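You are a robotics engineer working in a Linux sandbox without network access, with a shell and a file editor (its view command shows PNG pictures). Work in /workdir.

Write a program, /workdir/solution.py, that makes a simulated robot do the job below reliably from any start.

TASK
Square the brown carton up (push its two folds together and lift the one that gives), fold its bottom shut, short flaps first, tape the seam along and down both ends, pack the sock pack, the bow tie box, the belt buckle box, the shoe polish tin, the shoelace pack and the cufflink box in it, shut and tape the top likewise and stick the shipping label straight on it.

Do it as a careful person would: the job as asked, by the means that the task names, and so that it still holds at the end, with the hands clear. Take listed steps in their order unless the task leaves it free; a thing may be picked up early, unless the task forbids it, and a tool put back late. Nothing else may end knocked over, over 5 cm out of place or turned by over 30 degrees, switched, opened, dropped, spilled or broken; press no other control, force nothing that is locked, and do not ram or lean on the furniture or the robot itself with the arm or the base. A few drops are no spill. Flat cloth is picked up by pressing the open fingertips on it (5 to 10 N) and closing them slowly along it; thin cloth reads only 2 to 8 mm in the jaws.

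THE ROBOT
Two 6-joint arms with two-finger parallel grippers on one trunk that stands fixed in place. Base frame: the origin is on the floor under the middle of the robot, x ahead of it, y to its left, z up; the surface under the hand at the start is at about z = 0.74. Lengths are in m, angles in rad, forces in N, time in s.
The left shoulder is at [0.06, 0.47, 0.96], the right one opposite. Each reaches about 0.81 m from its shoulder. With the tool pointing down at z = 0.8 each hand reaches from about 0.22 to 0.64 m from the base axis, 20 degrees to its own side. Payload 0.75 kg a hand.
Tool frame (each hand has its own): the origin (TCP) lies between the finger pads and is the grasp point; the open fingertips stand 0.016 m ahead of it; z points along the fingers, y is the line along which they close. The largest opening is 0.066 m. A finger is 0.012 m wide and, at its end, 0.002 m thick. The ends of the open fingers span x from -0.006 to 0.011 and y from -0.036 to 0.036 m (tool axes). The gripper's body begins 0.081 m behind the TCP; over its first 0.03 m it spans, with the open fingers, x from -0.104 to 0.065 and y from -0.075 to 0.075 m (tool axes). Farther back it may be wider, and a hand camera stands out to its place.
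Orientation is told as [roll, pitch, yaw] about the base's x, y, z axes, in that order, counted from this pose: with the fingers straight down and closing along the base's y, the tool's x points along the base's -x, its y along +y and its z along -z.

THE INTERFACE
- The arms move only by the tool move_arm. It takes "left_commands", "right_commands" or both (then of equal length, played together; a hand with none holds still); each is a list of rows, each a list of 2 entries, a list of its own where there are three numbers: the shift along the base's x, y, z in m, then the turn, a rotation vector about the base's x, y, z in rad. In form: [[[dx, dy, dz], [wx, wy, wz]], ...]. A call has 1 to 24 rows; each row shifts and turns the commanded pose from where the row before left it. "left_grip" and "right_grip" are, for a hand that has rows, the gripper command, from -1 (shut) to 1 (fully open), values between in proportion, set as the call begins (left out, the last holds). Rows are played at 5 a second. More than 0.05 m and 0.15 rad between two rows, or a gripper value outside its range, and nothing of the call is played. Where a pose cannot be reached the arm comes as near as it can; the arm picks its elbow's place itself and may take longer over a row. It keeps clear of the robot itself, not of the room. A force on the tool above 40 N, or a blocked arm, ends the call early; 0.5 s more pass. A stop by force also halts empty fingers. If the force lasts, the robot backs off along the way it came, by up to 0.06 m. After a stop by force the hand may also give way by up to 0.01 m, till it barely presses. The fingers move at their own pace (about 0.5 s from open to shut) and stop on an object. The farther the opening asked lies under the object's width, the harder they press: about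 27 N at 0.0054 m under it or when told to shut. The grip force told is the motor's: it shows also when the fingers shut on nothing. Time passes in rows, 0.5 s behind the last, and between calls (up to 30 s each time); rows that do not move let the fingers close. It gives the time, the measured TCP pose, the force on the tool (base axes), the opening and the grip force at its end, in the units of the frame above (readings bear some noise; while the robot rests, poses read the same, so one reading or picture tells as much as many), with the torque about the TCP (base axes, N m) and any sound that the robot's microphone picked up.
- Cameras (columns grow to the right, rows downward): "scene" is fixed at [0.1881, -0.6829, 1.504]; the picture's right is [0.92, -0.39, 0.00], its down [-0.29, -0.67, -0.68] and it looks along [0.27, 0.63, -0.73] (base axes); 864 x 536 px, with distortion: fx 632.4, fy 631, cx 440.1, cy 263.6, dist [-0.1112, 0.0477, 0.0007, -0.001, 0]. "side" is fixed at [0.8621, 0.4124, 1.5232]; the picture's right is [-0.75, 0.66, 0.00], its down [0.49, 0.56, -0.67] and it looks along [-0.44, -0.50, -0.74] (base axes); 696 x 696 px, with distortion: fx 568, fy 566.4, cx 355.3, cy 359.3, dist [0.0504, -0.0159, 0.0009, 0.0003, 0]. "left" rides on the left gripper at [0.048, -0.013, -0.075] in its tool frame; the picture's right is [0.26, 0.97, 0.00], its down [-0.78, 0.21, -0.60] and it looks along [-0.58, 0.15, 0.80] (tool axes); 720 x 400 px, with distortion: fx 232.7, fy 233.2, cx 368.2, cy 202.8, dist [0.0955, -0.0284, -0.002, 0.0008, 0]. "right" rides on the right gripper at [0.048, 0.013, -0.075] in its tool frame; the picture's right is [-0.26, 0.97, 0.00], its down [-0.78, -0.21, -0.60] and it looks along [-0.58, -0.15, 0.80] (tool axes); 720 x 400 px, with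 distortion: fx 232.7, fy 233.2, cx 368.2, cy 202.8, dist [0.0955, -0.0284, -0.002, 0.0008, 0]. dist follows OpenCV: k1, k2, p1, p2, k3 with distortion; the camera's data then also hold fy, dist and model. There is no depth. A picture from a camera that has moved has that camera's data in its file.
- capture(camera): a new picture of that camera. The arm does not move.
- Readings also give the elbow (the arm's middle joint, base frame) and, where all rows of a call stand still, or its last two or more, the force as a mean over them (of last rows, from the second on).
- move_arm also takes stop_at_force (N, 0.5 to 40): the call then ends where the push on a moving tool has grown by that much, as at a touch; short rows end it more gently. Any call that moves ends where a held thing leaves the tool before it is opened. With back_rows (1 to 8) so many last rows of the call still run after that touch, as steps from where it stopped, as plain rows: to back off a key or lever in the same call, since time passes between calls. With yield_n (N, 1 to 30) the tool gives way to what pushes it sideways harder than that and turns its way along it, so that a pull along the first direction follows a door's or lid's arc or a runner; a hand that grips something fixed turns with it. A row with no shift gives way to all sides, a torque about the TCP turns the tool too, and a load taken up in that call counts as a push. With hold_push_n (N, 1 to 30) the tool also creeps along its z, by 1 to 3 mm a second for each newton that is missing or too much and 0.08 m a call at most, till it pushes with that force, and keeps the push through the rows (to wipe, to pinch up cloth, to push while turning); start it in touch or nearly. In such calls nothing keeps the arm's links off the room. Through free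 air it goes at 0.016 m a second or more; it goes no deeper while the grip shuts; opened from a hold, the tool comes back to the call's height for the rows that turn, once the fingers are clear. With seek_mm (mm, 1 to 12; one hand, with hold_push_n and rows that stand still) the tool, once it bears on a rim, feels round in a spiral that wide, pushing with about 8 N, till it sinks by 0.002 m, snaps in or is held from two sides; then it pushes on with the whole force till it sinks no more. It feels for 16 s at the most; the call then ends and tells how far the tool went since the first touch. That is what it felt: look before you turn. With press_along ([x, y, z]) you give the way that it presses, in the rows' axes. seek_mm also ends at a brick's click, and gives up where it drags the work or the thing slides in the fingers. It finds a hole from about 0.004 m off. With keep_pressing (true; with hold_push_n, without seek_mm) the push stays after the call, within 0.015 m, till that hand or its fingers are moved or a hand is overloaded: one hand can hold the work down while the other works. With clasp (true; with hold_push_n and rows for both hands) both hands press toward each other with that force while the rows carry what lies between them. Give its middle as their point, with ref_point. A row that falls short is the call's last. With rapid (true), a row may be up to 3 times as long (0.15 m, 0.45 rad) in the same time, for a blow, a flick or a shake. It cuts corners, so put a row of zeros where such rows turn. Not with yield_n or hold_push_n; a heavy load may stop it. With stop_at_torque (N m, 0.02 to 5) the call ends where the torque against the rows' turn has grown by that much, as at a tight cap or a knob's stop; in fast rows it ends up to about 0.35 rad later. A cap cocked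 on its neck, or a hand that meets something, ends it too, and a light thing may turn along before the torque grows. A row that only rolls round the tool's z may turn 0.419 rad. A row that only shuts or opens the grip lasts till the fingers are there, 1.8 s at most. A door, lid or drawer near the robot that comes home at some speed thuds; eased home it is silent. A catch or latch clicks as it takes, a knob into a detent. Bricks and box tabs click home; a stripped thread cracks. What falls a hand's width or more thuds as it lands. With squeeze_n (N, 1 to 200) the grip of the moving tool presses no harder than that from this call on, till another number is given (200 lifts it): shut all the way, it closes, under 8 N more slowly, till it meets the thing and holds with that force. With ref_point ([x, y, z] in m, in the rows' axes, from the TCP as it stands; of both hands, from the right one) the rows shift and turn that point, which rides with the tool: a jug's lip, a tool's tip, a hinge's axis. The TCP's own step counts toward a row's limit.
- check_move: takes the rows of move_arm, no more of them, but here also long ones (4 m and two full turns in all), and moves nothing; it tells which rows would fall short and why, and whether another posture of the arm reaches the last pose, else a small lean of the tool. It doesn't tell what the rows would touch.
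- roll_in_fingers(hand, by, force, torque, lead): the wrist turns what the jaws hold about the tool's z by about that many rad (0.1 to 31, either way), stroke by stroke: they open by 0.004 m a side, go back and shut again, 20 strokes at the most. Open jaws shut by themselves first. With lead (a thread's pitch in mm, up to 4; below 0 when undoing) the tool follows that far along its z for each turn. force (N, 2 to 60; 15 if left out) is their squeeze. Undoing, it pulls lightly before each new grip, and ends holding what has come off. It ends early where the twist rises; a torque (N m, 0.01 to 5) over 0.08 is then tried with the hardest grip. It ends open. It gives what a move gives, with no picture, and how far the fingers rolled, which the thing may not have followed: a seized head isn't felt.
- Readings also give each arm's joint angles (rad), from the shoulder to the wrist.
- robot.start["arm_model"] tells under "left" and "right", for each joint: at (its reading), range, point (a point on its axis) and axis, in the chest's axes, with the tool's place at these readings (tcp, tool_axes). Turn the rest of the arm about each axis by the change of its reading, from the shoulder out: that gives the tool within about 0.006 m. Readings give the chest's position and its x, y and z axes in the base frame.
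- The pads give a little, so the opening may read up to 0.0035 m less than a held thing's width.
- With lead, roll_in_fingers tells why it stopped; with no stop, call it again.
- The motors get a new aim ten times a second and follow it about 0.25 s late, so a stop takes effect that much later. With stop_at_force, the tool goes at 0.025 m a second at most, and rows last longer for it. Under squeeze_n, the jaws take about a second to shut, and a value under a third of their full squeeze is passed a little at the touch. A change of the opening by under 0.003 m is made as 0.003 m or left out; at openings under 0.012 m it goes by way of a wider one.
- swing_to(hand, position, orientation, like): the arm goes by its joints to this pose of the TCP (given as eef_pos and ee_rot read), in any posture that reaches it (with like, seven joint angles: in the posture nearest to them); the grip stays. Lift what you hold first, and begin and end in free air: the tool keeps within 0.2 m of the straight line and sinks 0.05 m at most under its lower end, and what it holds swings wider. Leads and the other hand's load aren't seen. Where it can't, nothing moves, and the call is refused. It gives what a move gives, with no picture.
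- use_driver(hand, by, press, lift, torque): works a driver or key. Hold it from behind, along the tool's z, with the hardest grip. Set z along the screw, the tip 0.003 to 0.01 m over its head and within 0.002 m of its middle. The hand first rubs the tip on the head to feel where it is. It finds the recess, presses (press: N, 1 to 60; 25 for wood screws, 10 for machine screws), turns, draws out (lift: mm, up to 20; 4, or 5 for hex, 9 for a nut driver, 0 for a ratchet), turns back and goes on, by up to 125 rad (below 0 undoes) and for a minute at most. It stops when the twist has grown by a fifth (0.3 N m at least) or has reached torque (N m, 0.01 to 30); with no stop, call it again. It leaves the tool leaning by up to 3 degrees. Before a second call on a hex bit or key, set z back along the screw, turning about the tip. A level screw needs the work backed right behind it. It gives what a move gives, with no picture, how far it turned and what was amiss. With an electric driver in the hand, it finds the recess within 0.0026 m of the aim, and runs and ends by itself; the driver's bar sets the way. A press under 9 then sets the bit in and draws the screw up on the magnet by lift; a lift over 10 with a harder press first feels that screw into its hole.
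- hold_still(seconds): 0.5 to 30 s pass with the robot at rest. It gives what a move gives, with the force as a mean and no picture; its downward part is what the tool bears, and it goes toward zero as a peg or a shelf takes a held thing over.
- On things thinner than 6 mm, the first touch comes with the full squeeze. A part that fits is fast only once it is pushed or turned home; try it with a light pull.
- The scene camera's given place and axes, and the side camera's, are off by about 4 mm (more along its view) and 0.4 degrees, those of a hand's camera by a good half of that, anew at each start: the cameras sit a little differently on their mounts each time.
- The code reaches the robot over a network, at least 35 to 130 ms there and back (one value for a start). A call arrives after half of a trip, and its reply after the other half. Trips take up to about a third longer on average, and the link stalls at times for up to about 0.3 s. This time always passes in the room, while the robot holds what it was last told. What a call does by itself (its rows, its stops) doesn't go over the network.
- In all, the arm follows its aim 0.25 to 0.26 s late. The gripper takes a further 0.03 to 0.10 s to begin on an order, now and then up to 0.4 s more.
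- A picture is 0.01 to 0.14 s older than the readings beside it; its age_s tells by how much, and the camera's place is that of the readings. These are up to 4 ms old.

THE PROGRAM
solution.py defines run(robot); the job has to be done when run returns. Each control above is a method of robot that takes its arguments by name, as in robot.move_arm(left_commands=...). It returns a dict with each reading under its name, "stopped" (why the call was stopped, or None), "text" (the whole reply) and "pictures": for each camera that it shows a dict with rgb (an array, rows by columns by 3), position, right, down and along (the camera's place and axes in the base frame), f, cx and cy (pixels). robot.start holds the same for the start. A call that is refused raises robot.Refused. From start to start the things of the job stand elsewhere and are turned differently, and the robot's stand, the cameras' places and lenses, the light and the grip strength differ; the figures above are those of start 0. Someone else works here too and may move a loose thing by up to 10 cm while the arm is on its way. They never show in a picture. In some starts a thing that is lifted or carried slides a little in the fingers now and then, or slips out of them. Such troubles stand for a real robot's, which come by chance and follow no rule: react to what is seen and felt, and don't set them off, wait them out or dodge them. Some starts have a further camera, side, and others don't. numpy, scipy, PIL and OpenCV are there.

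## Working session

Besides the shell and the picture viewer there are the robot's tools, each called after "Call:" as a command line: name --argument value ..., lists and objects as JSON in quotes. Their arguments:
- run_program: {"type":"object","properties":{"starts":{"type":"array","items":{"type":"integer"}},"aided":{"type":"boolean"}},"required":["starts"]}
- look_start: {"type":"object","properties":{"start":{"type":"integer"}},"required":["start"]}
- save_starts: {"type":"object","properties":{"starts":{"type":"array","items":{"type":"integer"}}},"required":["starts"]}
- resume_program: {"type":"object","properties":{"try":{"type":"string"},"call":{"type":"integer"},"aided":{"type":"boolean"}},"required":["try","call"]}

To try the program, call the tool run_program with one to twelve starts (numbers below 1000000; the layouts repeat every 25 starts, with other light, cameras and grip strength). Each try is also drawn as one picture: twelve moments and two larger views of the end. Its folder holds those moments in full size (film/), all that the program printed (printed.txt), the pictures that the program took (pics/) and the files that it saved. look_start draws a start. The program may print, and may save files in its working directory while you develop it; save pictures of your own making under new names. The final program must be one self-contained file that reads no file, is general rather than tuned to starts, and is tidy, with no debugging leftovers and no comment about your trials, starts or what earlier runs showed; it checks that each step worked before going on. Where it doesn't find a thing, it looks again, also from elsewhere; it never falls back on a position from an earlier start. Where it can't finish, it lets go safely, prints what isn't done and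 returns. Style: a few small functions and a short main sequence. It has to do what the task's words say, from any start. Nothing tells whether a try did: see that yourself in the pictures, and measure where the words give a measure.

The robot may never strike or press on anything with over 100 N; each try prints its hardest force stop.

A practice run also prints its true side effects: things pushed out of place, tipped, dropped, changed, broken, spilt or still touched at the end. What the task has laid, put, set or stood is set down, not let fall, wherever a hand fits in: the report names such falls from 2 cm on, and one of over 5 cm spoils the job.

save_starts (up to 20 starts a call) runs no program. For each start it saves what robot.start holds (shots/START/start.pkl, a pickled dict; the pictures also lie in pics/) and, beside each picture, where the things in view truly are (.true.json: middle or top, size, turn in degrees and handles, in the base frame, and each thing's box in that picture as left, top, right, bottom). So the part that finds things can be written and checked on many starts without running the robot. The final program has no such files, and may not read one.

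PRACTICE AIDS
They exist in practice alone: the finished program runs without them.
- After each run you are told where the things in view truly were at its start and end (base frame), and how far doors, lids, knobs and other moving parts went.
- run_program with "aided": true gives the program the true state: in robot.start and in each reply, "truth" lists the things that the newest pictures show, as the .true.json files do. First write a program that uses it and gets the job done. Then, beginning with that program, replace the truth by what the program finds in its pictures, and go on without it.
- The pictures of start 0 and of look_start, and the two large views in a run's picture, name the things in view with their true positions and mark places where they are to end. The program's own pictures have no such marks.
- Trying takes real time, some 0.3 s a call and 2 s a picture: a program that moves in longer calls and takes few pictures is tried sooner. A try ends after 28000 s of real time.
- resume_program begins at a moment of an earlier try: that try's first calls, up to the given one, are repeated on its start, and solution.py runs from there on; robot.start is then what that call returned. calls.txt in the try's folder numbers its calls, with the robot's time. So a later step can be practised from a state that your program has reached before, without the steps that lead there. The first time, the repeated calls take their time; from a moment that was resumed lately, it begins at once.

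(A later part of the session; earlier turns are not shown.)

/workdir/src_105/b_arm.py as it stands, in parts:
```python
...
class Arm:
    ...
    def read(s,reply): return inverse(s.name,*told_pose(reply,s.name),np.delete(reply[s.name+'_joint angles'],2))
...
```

```bash
cd /workdir && cmp solution.py final_105.py && echo same; ls runs | tail -20; cat /tmp/laball.txt | tail -50; cat dev/ends.py dev/tapes.py
```

```text
same
101_start233
101_start234
101_start235
101_start236
102_start231
103_start231
104_start231
105_start237
105_start238
105_start239
105_start240
105_start241
105_start242
105_start243
105_start244
105_start245
105_start246
105_start247
105_start248
x231
    1131 (0, -0.1, 0) (True, np.float32(0.76), [1.4, 1.2, -0.8]) (True, np.float32(0.72), [1.3, 1.0, -0.8])
101_start226 survey True True 0.87 0.83 [0.649 0.138 0.138] diff mm/deg [-0.1  0.3  0.3]
    1290 (0, 0, 0) (True, np.float32(0.77), [0.9, 0.7, -0.6]) (True, np.float32(0.75), [1.1, 0.7, -0.6])
    1290 (0.07, 0.07, 0.3) (True, np.float32(0.77), [0.9, 0.7, -0.6]) (True, np.float32(0.75), [1.1, 0.7, -0.6])
    1290 (-0.07, 0.07, -0.4) (True, np.float32(0.77), [0.9, 0.7, -0.6]) (True, np.float32(0.75), [1.1, 0.7, -0.6])
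    1290 (0, -0.1, 0) (True, np.float32(0.77), [0.9, 0.7, -0.6]) (True, np.float32(0.75), [1.1, 0.7, -0.6])
101_start227 survey True True 0.81 0.76 [ 0.592  0.042 -0.118] diff mm/deg [-0.4 -0.2  0.5]
    1139 (0, 0, 0) (True, np.float32(0.53), [-70.3, 100.6, 65.8]) (True, np.float32(0.63), [1.1, -0.9, -1.5])
    1139 (0.07, 0.07, 0.3) (True, np.float32(0.69), [0.4, -0.9, -1.4]) (True, np.float32(0.63), [1.0, -0.8, -1.7])
    1139 (-0.07, 0.07, -0.4) (True, np.float32(0.53), [-70.6, 100.0, 65.7]) (True, np.float32(0.63), [1.0, -0.8, -1.7])
    1139 (0, -0.1, 0) (True, np.float32(0.69), [0.4, -0.9, -1.4]) (True, np.float32(0.63), [1.0, -0.8, -1.7])
101_start228 survey True True 0.81 0.73 [0.624 0.098 0.166] diff mm/deg [-0.   0.2 -0.1]
    1285 (0, 0, 0) (True, np.float32(0.77), [0.0, -0.5, 0.1]) (True, np.float32(0.75), [-0.3, -0.7, -0.1])
    1285 (0.07, 0.07, 0.3) (True, np.float32(0.77), [-0.2, -0.6, 0.2]) (True, np.float32(0.75), [-0.2, -0.7, -0.1])
    1285 (-0.07, 0.07, -0.4) (True, np.float32(0.77), [-0.2, -0.6, 0.2]) (True, np.float32(0.75), [-0.2, -0.7, -0.1])
    1285 (0, -0.1, 0) (True, np.float32(0.77), [-0.2, -0.6, 0.2]) (True, np.float32(0.75), [-0.2, -0.7, -0.1])
101_start229 survey True True 0.92 0.82 [0.634 0.111 0.254] diff mm/deg [-0.6  0.1  0.3]
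    1089 (0, 0, 0) (True, np.float32(0.81), [-0.5, -1.2, 0.3]) (True, np.float32(0.79), [-0.4, -1.3, 0.5])
    1089 (0.07, 0.07, 0.3) (True, np.float32(0.81), [-0.5, -1.2, 0.3]) (True, np.float32(0.79), [-0.4, -1.3, 0.5])
    1089 (-0.07, 0.07, -0.4) (True, np.float32(0.81), [-0.5, -1.2, 0.3]) (True, np.float32(0.79), [-0.4, -1.3, 0.5])
    1089 (0, -0.1, 0) (True, np.float32(0.81), [-0.5, -1.2, 0.3]) (True, np.float32(0.79), [-0.4, -1.3, 0.5])
101_start230 survey True True 0.86 0.82 [ 0.618  0.142 -0.061] diff mm/deg [-0.1 -0.   0. ]
    1114 (0, 0, 0) (True, np.float32(0.77), [0.6, 1.4, 0.1]) (True, np.float32(0.72), [0.8, 1.4, -0.1])
    1114 (0.07, 0.07, 0.3) (True, np.float32(0.77), [0.6, 1.4, 0.1]) (True, np.float32(0.72), [0.7, 1.4, 0.0])
    1114 (-0.07, 0.07, -0.4) (True, np.float32(0.77), [0.6, 1.4, 0.1]) (True, np.float32(0.72), [0.7, 1.4, 0.0])
    1114 (0, -0.1, 0) (True, np.float32(0.77), [0.6, 1.4, 0.1]) (True, np.float32(0.72), [0.7, 1.4, 0.0])
101_start231 survey True True 0.89 0.8 [0.682 0.143 0.155] diff mm/deg [-0.3  0.   0.1]
   no relook
101_start232 survey True True 0.84 0.79 [ 0.589  0.12  -0.013] diff mm/deg [0.2 0.5 0.3]
    1160 (0, 0, 0) (True, np.float32(0.73), [1.2, 0.2, -0.5]) (True, np.float32(0.66), [1.0, 0.0, -1.0])
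    1160 (0.07, 0.07, 0.3) (True, np.float32(0.73), [1.2, 0.3, -0.5]) (True, np.float32(0.66), [1.0, 0.0, -1.0])
    1160 (-0.07, 0.07, -0.4) (True, np.float32(0.73), [1.2, 0.3, -0.5]) (True, np.float32(0.66), [1.0, 0.0, -1.0])
    1160 (0, -0.1, 0) (True, np.float32(0.73), [1.2, 0.3, -0.5]) (True, np.float32(0.66), [1.0, 0.0, -1.0])
101_start233 survey True True 0.91 0.89 [0.589 0.122 0.005] diff mm/deg [-0.   0.2  0.1]
    1062 (0, 0, 0) (True, np.float32(0.89), [1.1, 0.1, 0.2]) (True, np.float32(0.87), [1.1, 0.1, -0.3])
    1062 (0.07, 0.07, 0.3) (True, np.float32(0.89), [1.1, 0.2, -0.1]) (True, np.float32(0.86), [1.2, 0.1, -0.3])
    1062 (-0.07, 0.07, -0.4) (True, np.float32(0.89), [1.1, 0.2, -0.1]) (True, np.float32(0.86), [1.2, 0.1, -0.3])
    1062 (0, -0.1, 0) (True, np.float32(0.89), [1.1, 0.2, -0.1]) (True, np.float32(0.86), [1.2, 0.1, -0.3])
101_start234 survey True True 0.77 0.75 [ 0.638 -0.086  0.076] diff mm/deg [-0.5  0.   0. ]
   no relook
101_start235 survey True True 0.78 0.74 [0.67  0.152 0.079] diff mm/deg [-0.6  0.4 -0.1]
    1024 (0, 0, 0) (True, np.float32(0.72), [1.6, 3.3, 0.2]) (True, np.float32(0.69), [1.7, 3.2, 0.4])
    1024 (0.07, 0.07, 0.3) (True, np.float32(0.72), [1.4, 3.0, 0.0]) (True, np.float32(0.69), [1.7, 3.2, 0.4])
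    1024 (-0.07, 0.07, -0.4) (True, np.float32(0.72), [1.5, 3.1, 0.1]) (True, np.float32(0.69), [1.7, 3.2, 0.4])
    1024 (0, -0.1, 0) (True, np.float32(0.72), [1.4, 3.0, 0.0]) (True, np.float32(0.69), [1.7, 3.2, 0.4])
101_start236 survey True True 0.84 0.8 [0.639 0.168 0.002] diff mm/deg [0.1 0.4 0.4]
    1024 (0, 0, 0) (True, np.float32(0.74), [-1.0, 1.7, -1.0]) (True, np.float32(0.67), [-0.8, 1.7, -0.9])
    1024 (0.07, 0.07, 0.3) (True, np.float32(0.74), [-1.1, 1.6, -0.8]) (True, np.float32(0.67), [-1.0, 1.6, -0.9])
    1024 (-0.07, 0.07, -0.4) (True, np.float32(0.74), [-1.1, 1.6, -0.8]) (True, np.float32(0.67), [-1.0, 1.6, -0.9])
    1024 (0, -0.1, 0) (True, np.float32(0.74), [-1.1, 1.6, -0.8]) (True, np.float32(0.67), [-1.0, 1.6, -0.9])
import sys,glob,cv2,numpy as np
run=sys.argv[1]; ims=[]
for d in sorted(glob.glob(f'/workdir/runs/{run}_start*')):
    f=sorted(glob.glob(d+'/film/*.png'))[-1]; im=cv2.imread(f)
    c=cv2.resize(im[60:330,230:560],None,fx=1.25,fy=1.25,interpolation=cv2.INTER_CUBIC); cv2.putText(c,d.split('start')[-1],(5,20),0,0.7,(0,255,255),2); ims.append(c)
while len(ims)%4: ims.append(ims[0]*0)
cv2.imwrite('/workdir/v/m.png',np.vstack([np.hstack(ims[i:i+4]) for i in range(0,len(ims),4)])); print(im.shape)
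"""tapes RUN [first last]: the last check pictures of the near and the far end, for the bottom and the top strip"""
import sys,glob,os,cv2,numpy as np
run=sys.argv[1]; ims=[]; ds=sorted(glob.glob(f'/workdir/runs/{run}_start*'))
if len(sys.argv)>2: ds=ds[int(sys.argv[2]):int(sys.argv[3])]
for d in ds:
    P=[(int(os.path.basename(f).split('_')[0]),os.path.basename(f)[:-4].split('_')[1],f) for f in glob.glob(d+'/pics/*.png')]; P.sort()
    ks=[k for k in range(5,len(P)-1) if P[k][1]=='scene' and P[k-1][1]=='scene' and P[k][0]==P[k-1][0]+1 and P[k+1][1]=='left']
    checks=[]
    for k in ks:
        j=k+1
        while j<len(P) and P[j][1]!='scene' and j<k+9: j+=1
        checks.append(P[k+1:j]+[P[k]])
    print(d.split('start')[-1],[(P[k][0],''.join(p[1][0] for p in c)) for k,c in zip(ks,checks)])
    for c in (checks[0],checks[-1]):
        for p in (c[0],[p for p in c if p[1]!='left'][0]):
            im=cv2.imread(p[2]); im=cv2.resize((255*(im/255.)**0.7).astype(np.uint8)[(slice(0,300),slice(150,600)) if p[1]!='scene' else (slice(150,450),slice(200,650))],(400,266),interpolation=cv2.INTER_AREA); cv2.putText(im,d.split('start')[-1]+' '+str(p[0]),(4,16),0,0.55,(0,255,255),2); ims.append(im)
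cv2.imwrite('/workdir/v/m.png',np.vstack([np.hstack(ims[i:i+4]) for i in range(0,len(ims),4)]))
```

```bash
cd /workdir && cat src/h_square.py
```

```text
SECTION='Squaring the carton and turning it'
NOTE='Where both hands can work on the upright carton, where it is stood up, and where it is laid down.'
BENCH=np.array([0.383,-0.076,rad(56.5)]); STOOD=np.array([0.385,-0.15,rad(5)]); LYING=np.array([0.43,-0.08,rad(10)])
def wedge_pose(place,y=0.208,z=-0.001):
    """The shut left hand's pose with its tips at the flat carton's left fold."""
    K=rz(place[2]); M=K@rx(rad(-27))@DOWN; return spot(place)+K@[0,y,z]-M@[0.002,0,0.016],M
def right_fold(angle): return np.array([0,-0.035-SHORT*np.cos(rad(angle)),SHORT*np.sin(rad(angle))])
def crook_pose(place,angle,back=0,lift=0):
    """The open right hand's pose with its outer fingertip at the right fold, when the walls have opened by some degrees."""
    K=rz(place[2]); M=K@rx(rad(np.interp(angle,[100,135],[8,18])))@DOWN
    return spot(place,lift+0.001-0.004*min(angle/60,1))+K@(right_fold(angle)-Y*back)-M@[0.002,-0.033,0.016],M
def opened(box,corner=np.pi/2):
    """The lying carton as it is when its walls have turned to another angle."""
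    return Carton(box.place+rz(box.place[2])@Y*SHORT/2*(np.cos(box.corner)-np.cos(corner)),corner=corner)
def stand_way(box,spin,turn):
    """The right hand's way on to the upper flap of the lying carton, and with it to where it is stood up, turning it that far on the way."""
    half=SHORT/2+BOARD; hinge=np.array([-TALL/2,-np.cos(box.corner)*SHORT/2,half-BOARD/2]); way=[]
    for part in np.linspace(0,1,19):
        tilt=part*turn; place=box.place+(STOOD-box.place)*min(1,2*part); K=rz(place[2])@ry(tilt); F=K@ry(rad(20)*np.sin(tilt)**2*min(1,9*(1-part)))
        middle=spot(place,half*np.cos(tilt)+(box.rim()-TALL/2)*np.sin(tilt)+0.008*turn*min(10*part,10*(1-part),1)); way.append((middle+K@hinge+F@[-0.05,-0.01,0],F@ry(rad(10)*max(1-2*tilt,0))@tool(rz(spin)@X,-Z)))
    return [back_off(way[0],0.065)]+way+[back_off(way[-1],0.065)]*(not turn)
def plan_stand(arm,box,margin,turn=np.pi/2):
    """Such a way that leaves the wrist and the forearm some margin, its first joints and the carton at its end, or None."""
    def fits(path): return np.abs(path[:,4]).min()>0.1+12*margin and np.abs(path[:,[3,5]]).max()<3.02-12*margin and min(own_room(body(arm,q,0)) for q in path[:12])>margin
    for spin in rad([20,12,4,-4,28,-12,-20]):
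        way=stand_way(box,spin,turn)
        with contextlib.suppress(Unreachable): return way,posture(arm,way,fits),Carton(STOOD,turn>0,box.sealed,box.corner)
def can_square(job,place,margin):
    """Whether both hands can work at the folds of the flat carton at a place, and its walls have room to be overbent."""
    fixed=job.around(job.box,*job.goods); left,right=job.rig.left,job.rig.right
    poses=[(left,wedge_pose(place,0.217,0.006),0.556),(right,crook_pose(place,0,0.012,0.008),0.565),(right,crook_pose(place,135),0.565)]
    if place[0]<0.35+margin or any(norm(p-M[:,2]*WRIST-shoulder(arm.name))>far-margin for arm,(p,M),far in poses): return False
    if footing(area(place,[-0.14,-0.195],[0.14,0.275]),fixed)<margin or any(room_for(arm,pose,stack(fixed),SIDE[arm.name])<margin/2-0.002 for arm,pose,_ in poses): return False
    return any(plan_stand(right,opened(Carton(place,corner=FLAT)),0.005+0.5*margin,turn) for turn in (np.pi/2,0))
def squaring_place(job,place):
    """The flat carton's place if it can be squared there, or else the nearest one where it can."""
    if can_square(job,place,0): return place
    shifts=np.mgrid[-0.2:0.11:0.01,-0.1:0.25:0.01,-0.6:0.61:0.05].reshape(3,-1).T
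    for shift in shifts[np.argsort(norm(shifts*[1,1,0.15]))]:
        if can_square(job,place+shift,0.012): return place+shift
    raise Trouble('there is no room to square the carton')
def make_room(job):
    """Put the goods out of the way and draw the flat carton to where it can be squared."""
    box=job.box; here=opened(box,0).place; goal=squaring_place(job,here); zone=[area(place,[-0.145,-0.205],[0.145,0.215]) for place in np.linspace(here,goal,4)]
    zone+=[area(goal,[-0.145,0],[0.145,0.25]),area(goal,[-0.04,0],[0.04,0.285])]
    clear(job,zone+[area(STOOD,[-0.11,-0.14],[0.11,0.14])])
    for _ in range(8):
        here=opened(box,0).place; pulls=[[spot(place,0.011)+rz(place[2])@Y*0.135*end for place in (here,goal)] for end in (1,-1)]
        start,end=max(pulls,key=lambda pull:norm(pull[1]-pull[0])+5*(pull[1]-pull[0])@(pull[0]-spot(here,0.011))*(norm(pull[1]-pull[0])>0.012))
        if norm(end-start)<0.02 and can_square(job,here,0): return
        if not slide(job.rig,job.rig.right,start,end,job.around(box)): break
        box.place[:2]+=(end-start)[:2]/2; job.look_at_box(0.1+20*(box.corner>rad(5)),0.1,['right'])
    raise Trouble('the flat carton could not be drawn into reach')
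def bring_to_folds(job,place,angle,poke_height):
    rig=job.rig; left,right=rig.left,rig.right; near={'left':wedge_pose(place,0.217,0.006),'right':crook_pose(place,angle,0.012,poke_height+0.001)}
    travel(rig,left,[raised(left,near['left'],0.08),near['left']],job.around(),-1)
    travel(rig,right,[raised(right,near['right'],0.06),near['right']]+[crook_pose(place,each) for each in np.linspace(angle,135,10)],job.around(),1)
    if job.box_moved(): return False
    rig.go(**near); rig.settle(left,right,within=0.001); rig.go(0.005,left=wedge_pose(place),right=crook_pose(place,angle,0,poke_height-0.001)); left.way[:]=0
    return True
def lift_fold(rig,place,steps,lift=0):
    """Follow the right fold through some angles, pushing it at the left one; returns how far apart the fingertips have come."""
    left,right=rig.left,rig.right
    for force,angle in steps:
        right.push=force*rz(place[2])@unit(0.205*Y-right_fold(angle)); left.push=-0.9*right.push*[1,1,0]-4*Z
        if not rig.go(0.01,left=[wedge_pose(place)]*3,right=crook_pose(place,angle,0,lift)): return np.inf
    (p,M),(p_right,M_right)=rig.at(left),rig.at(right); return norm(p+M@TIP-p_right-M_right@[0.002,-0.033,0.016])
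def gives(rig,place,poke_height):
    """Push the two folds together ever harder and lift the right one; tells whether the walls part, or else lowers it again."""
    flat=lift_fold(rig,place,[(8,1)],poke_height-0.005)
    if 0.404<flat<np.inf and lift_fold(rig,place,[(10,5),(14,9),(17,13),(20,17),(17,22)],poke_height-0.004)<flat-0.004: return True
    lift_fold(rig,place,[(8,12),(4,3)],poke_height-0.005); return False
def push_open(job,poke_height):
    """Open the walls, follow the right fold up and over, and bend the walls so far that they spring back square."""
    rig=job.rig; left,right=rig.left,rig.right; place=opened(job.box,0).place; K=rz(place[2]); start=np.degrees(job.box.corner)*(job.box.corner>rad(15))
    def arc(*angles): return [crook_pose(place,angle) for angle in angles]
    if not bring_to_folds(job,place,start,poke_height): return
    if (start or gives(rig,place,poke_height)) and lift_fold(rig,place,[step for step in ((10,35),(6,50),(4,65),(3,74)) if step[1]>start])<np.inf:
        right.push=K@[0,6,-11]; rig.go(0.01,right=arc(*[max(start,77)]*3)); left.relax()
        rig.go(left=[up(wedge_pose(place),0.002),wedge_pose(place,0.255,0.1),raised(left,wedge_pose(place,0.33,0.17),0)]); job.park(left)
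        for push,angles in (([0,3,-12],(84,90)),([0,2,-5],(100,110,115)),([0,2,-5],(125,135))): right.push=K@push; rig.go(0.01,right=arc(*angles))
        rig.wait(20); rig.go(0.01,right=arc(130,120,110,100,90)); job.box=opened(job.box)
    left.relax(); right.relax(); p,M=right.pose(); rig.go(0.01,right=[(p,M),(p+K@[0,-0.04,0.05],M)]); lift_off(rig,left)
def square(job):
    for poke_height in (0.01,0.012,0.009,0.014,0.011,0.008,0.013):
        if job.box.corner<rad(30): make_room(job)
        push_open(job,poke_height); job.look_at_box(90,1,or_else=[opened(job.box,corner) for corner in (FLAT,0.8)])
        if job.box.corner>rad(80): return
    raise Trouble('the carton would not open')
def swing_up(job):
    """Pinch the upper flap of the lying carton and swing it upright, or failing that draw it to where that can be done."""
    rig=job.rig; right=rig.right; lying=job.box
    plan=plan_stand(right,lying,0.012) or plan_stand(right,lying,0.004) or plan_stand(right,lying,0.008,0) or plan_stand(right,lying,0,0)
    if not plan: raise Unreachable('the lying carton is out of reach')
    way,q,then=plan; travel(rig,right,q,job.around(),0); job.check_box(); rig.go(right=way[1]); rig.settle(right)
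    if rig.grip(right,-1)>0.0008: rig.go(right=way[2:20]); rig.settle(right,within=0.003); job.box=then
    rig.grip(right,0); rig.steer(right=[raised(right,back_off(right.pose(),far),0) for far in (0.04,0.07)]); job.look_at_box(8,20,or_else=[lying]*(job.box is then))
def stand_up(job):
    for _ in range(5):
        if not job.box.upright: swing_up(job)
    if not job.box.upright: raise Trouble('the carton could not be stood up')
def clasp_step(hand,span,slants,state,gap=0,force=0):
    """Pose, push and normal of a shut hand whose tip presses on one of two walls a span apart; its slant is lean, dip and roll in degrees.
    The state is the point midway between the two tips, the heading of those walls and how far the hands have rolled with the carton."""
    K=rz(state[3]); normal=-SIDE[hand]*K@Y; lean,dip,roll=rad(slants[hand]); z=-normal*np.cos(lean)+np.sin(lean)*K@ry(dip+state[4])@X
    return poke(state[:3]+normal*(span/2+BOARD+gap),normal,tool(z,np.cross(normal,z))@rz(roll)),-normal*force,normal
def clasp(job,way,span,**slants):
    """Take the carton through some states between the fingertips of both hands."""
    rig=job.rig; steps=[(way[0],0,3)]+[(state,0,6) for state in way]
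    def step(hand,*where): return clasp_step(hand,span,slants,*where)
    starts={arm:posture(arm,[step(hand,*where)[0] for where in [(way[0],0.035),*steps]]) for hand,arm in rig.arms.items()}
    for arm,q in starts.items(): travel(rig,arm,q,job.around(),-1)
    job.check_box(); rig.steer(**{hand:[step(hand,way[0],gap)[0] for gap in (0.02,0.008,0.004)] for hand in SIDE})
    rig.servo(left=[step('left',*where)[:2] for where in steps],right=[step('right',*where) for where in steps])
    rig.left.relax(); rig.right.relax(); rig.go(0.01,**{hand:step(hand,way[-1],0.035)[0] for hand in SIDE})
def on_bench(box,within=0.024): return norm((box.place-BENCH)*[1,1,0.15])<within
def bring_back(job,fit=lambda box:True):
    """Slide the carton back to the bench, by its end walls or else by its long ones, if it has left it or does not stand fit for a purpose."""
    for _ in range(3):
        if on_bench(job.box,0.032) and fit(job.box): return
        way=np.array([np.r_[spot(place,job.box.rim()-0.045),place[2],0] for place in np.linspace(job.box.place,BENCH,6)])
        try: clasp(job,way,LONG,left=(64,90,115),right=(62,35,65))
        except Unreachable: clasp(job,way-[0,0,0,np.pi/2,0],SHORT,left=(54,40,65),right=(64,100,65))
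        job.box.place=BENCH.copy(); job.look_at_box()
def swing_down(job):
    """Lift the carton near one long wall, so that it swings on to the other, and set it down."""
    box=job.box; start=np.r_[box.at(np.array([-0.048,0,-0.06]))[0],box.place[2],0]; lifted=start+[0,0,0.05,0,0.25]
    arc=[np.r_[spot(LYING,0.188*np.cos(angle))+rz(LYING[2])@X*(0.188*np.sin(angle)-0.13),LYING[2],0.8] for angle in rad([19,26,33,40,45])]
    clasp(job,[*np.linspace(start,lifted,4),*np.linspace(lifted,arc[0]+[-0.02,0,0.022,0,0],7)[1:],*arc],LONG,left=(54,65,115),right=(45,35,65))
    job.box=Carton(LYING,sealed=True); job.look_at_box(1,20,or_else=[box])
def lay_down(job):
    for _ in range(3):
        if job.box.upright: bring_back(job); swing_down(job)
    if job.box.upright: raise Trouble('the carton could not be turned over')
```

```bash
cd /workdir && python3 dev/ends.py 105 && cp v/m.png v/ends105.png; ls runs/105_start246 runs/105_start246/pics runs/105_start246/film; cat runs/105_start246/printed.txt; grep -c . runs/105_start246/calls.txt; python3 - <<'E'
import re
t=open('/tmp/laball.txt').read()
v=[float(x) for x in re.findall(r'\) \(True, np.float32\(([\d.]+)\)',t)]
print(len(v),sorted(v)[:12], t.count('False'))
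E
```

```text
(400, 640, 3)
runs/105_start246:
calls.txt
film
film.png
pics
printed.txt
solution.py

runs/105_start246/film:
00_0s.png
01_24s.png
02_52s.png
03_98s.png
04_128s.png
05_201s.png
06_237s.png
07_304s.png
08_349s.png
09_465s.png
10_522s.png
11_556s.png

runs/105_start246/pics:
000_left.json
000_left.png
000_right.json
000_right.png
000_scene.json
000_scene.png
000_side.json
000_side.png
001_scene.json
001_scene.png
002_left.json
002_left.png
003_right.json
003_right.png
010_scene.json
010_scene.png
012_right.json
012_right.png
015_right.json
015_right.png
018_right.json
018_right.png
020_right.json
020_right.png
023_right.json
023_right.png
025_right.json
025_right.png
028_right.json
028_right.png
035_left.json
035_left.png
038_left.json
038_left.png
040_left.json
040_left.png
042_left.json
042_left.png
045_left.json
045_left.png
047_left.json
047_left.png
049_left.json
049_left.png
053_scene.json
053_scene.png
056_right.json
056_right.png
058_right.json
058_right.png
064_left.json
064_left.png
066_left.json
066_left.png
069_left.json
069_left.png
071_left.json
071_left.png
074_left.json
074_left.png
076_left.json
076_left.png
078_left.json
078_left.png
081_left.json
081_left.png
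083_left.json
083_left.png
086_left.json
086_left.png
088_left.json
088_left.png
092_left.json
092_left.png
100_left.json
100_left.png
101_scene.json
101_scene.png
121_left.json
121_left.png
122_scene.json
122_scene.png
128_left.json
128_left.png
129_scene.json
129_scene.png
149_left.json
149_left.png
150_scene.json
150_scene.png
157_left.json
157_left.png
158_scene.json
158_scene.png
174_left.json
174_left.png
175_scene.json
175_scene.png
182_scene.json
182_scene.png
183_left.json
183_left.png
184_right.json
184_right.png
213_left.json
213_left.png
215_left.json
215_left.png
220_right.json
220_right.png
222_right.json
222_right.png
224_scene.json
224_scene.png
227_left.json
227_left.png
230_left.json
230_left.png
233_right.json
233_right.png
235_right.json
235_right.png
237_scene.json
237_scene.png
241_left.json
241_left.png
243_left.json
243_left.png
248_right.json
248_right.png
251_right.json
251_right.png
253_scene.json
253_scene.png
256_left.json
256_left.png
258_left.json
258_left.png
261_right.json
261_right.png
264_right.json
264_right.png
266_scene.json
266_scene.png
Stopped because the carton does not look as it should. Not done: square the carton, stand it bottom up, spread the bottom flaps, fold the bottom shut, tape the bottom, lay it down, stand it top up, spread the top flaps, pack the goods, fold the top shut, tape the top, stick the label on
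229
192 [0.53, 0.53, 0.63, 0.63, 0.63, 0.63, 0.64, 0.64, 0.64, 0.64, 0.64, 0.64] 0
```

View /workdir/v/ends105.png

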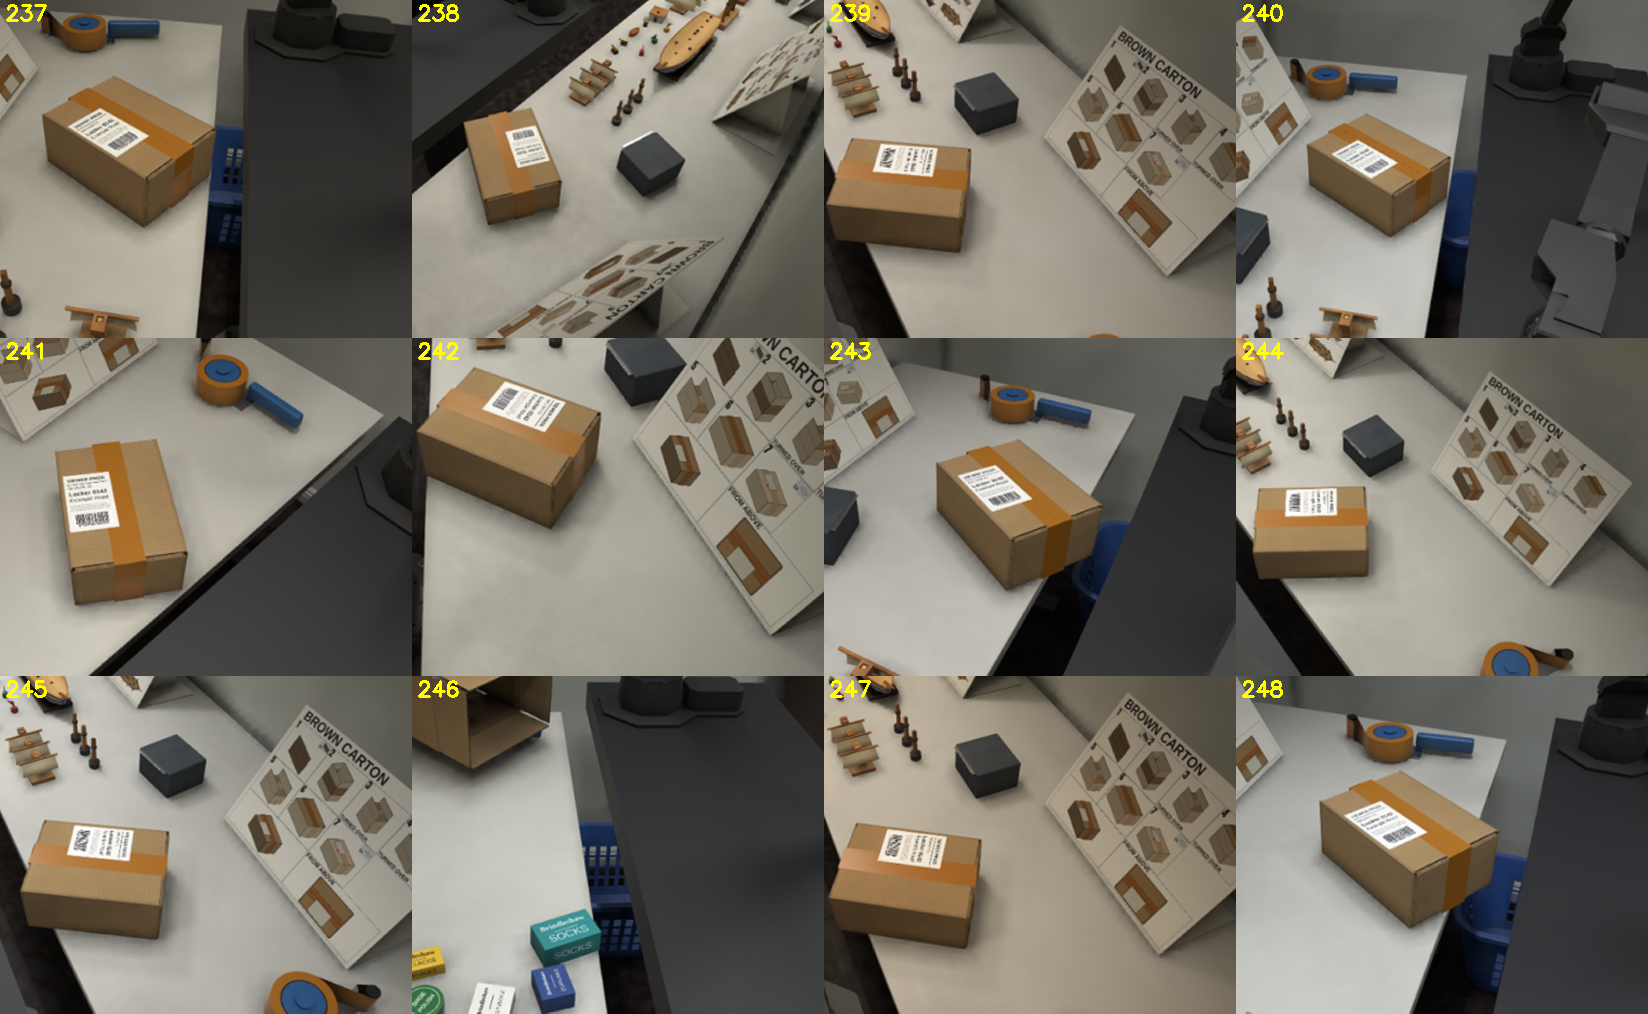

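View /workdir/runs/105_start246/film.png

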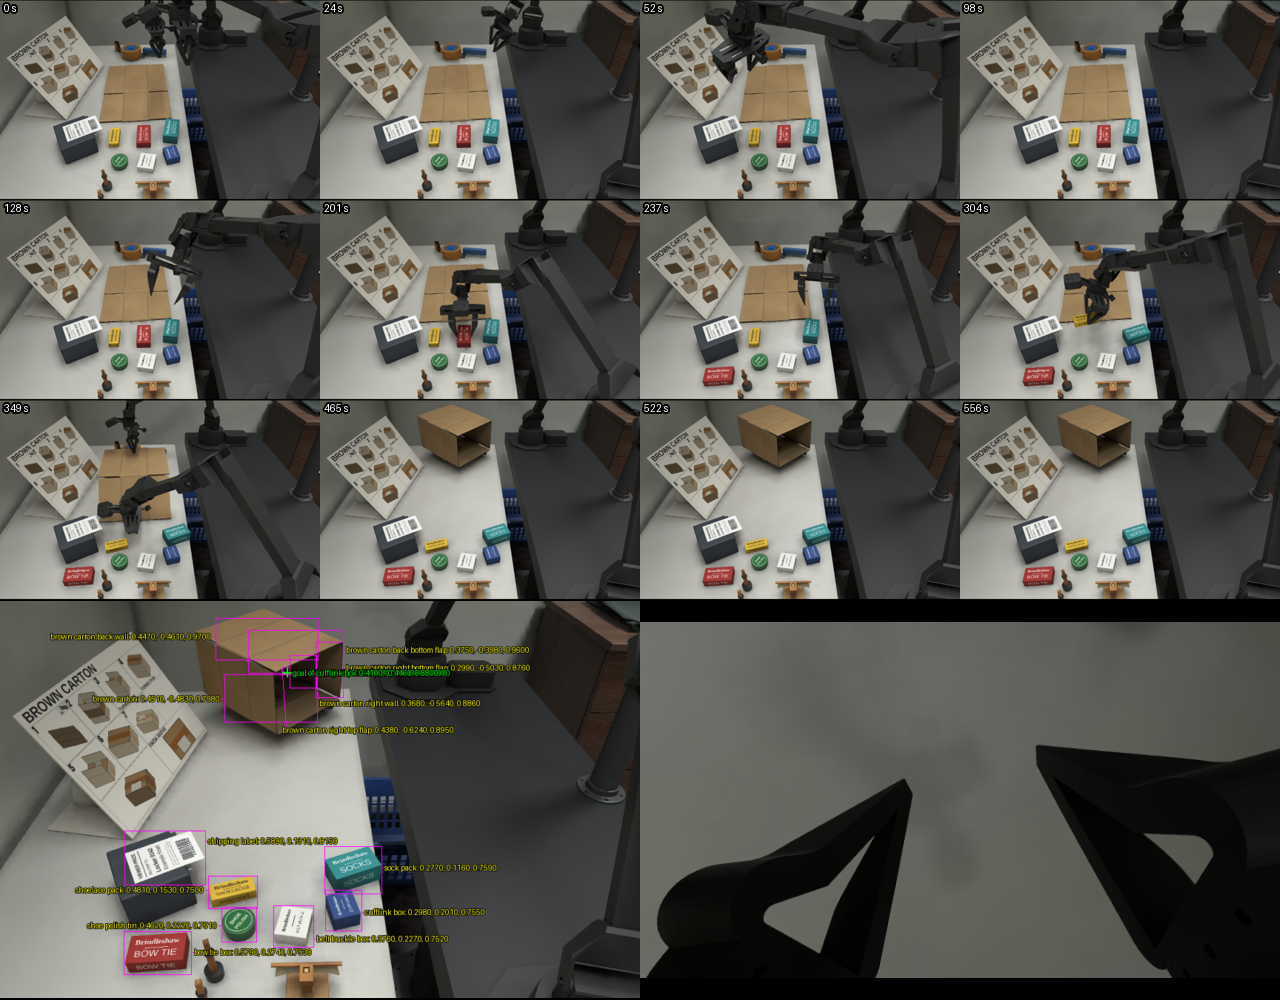

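```bash
cd /workdir && sed -n 150,200p runs/105_start246/calls.txt | cut -c1-420; python3 dev/tapes.py 105 0 6 && cp v/m.png v/t1.png; python3 dev/tapes.py 105 6 9 && cp v/m.png v/t2.png;  python3 dev/tapes.py 105 10 12 && cp v/m.png v/t3.png
```

```text
150 324.2 s move_arm
151 326.4 s move_arm
152 330.3 s move_arm
153 330.4 s capture
154 330.4 s capture
155 330.5 s capture
156 335.2 s move_arm
157 336.0 s move_arm
158 336.8 s move_arm
159 337.5 s move_arm
160 338.7 s move_arm
161 339.9 s move_arm
162 341.1 s move_arm
163 342.3 s move_arm
164 343.4 s move_arm
165 344.6 s move_arm
166 345.8 s move_arm
167 347.2 s move_arm
168 348.8 s move_arm
169 350.3 s move_arm
170 351.5 s move_arm
171 352.7 s move_arm
172 356.5 s move_arm
173 361.6 s move_arm
174 363.3 s move_arm
175 365.4 s move_arm
176 367.3 s move_arm
177 387.9 s hold_still
178 391.3 s move_arm
179 393.5 s move_arm
180 398.7 s move_arm
181 398.8 s capture
182 402.4 s move_arm
183 402.5 s capture
184 408.1 s move_arm
185 409.2 s move_arm
186 411.5 s move_arm
187 411.5 s capture
188 416.0 s move_arm
189 416.1 s capture
190 421.5 s move_arm
191 421.5 s capture
192 441.6 s move_arm
193 443.0 s move_arm
194 443.1 s capture
195 446.4 s move_arm
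196 446.4 s capture
197 451.8 s move_arm
198 456.6 s move_arm
199 456.7 s capture
200 459.9 s move_arm
237 [(562, 'lrs'), (1047, 'lrlls')]
238 [(583, 'ls'), (1078, 'llls')]
239 [(594, 'lrs'), (1085, 'lrlls')]
240 [(479, 'lrs'), (968, 'lrlls')]
241 [(524, 'lrs'), (1008, 'lrlls')]
242 [(583, 'ls'), (1114, 'lrlls')]
243 [(551, 'lrs'), (1089, 'lrlls')]
244 [(668, 'lrs'), (1159, 'lrlls')]
245 [(611, 'lrs'), (1107, 'lrlls')]
247 [(624, 'lrs'), (1116, 'lrlls')]
248 [(506, 'lrs'), (1003, 'lrlls')]
```

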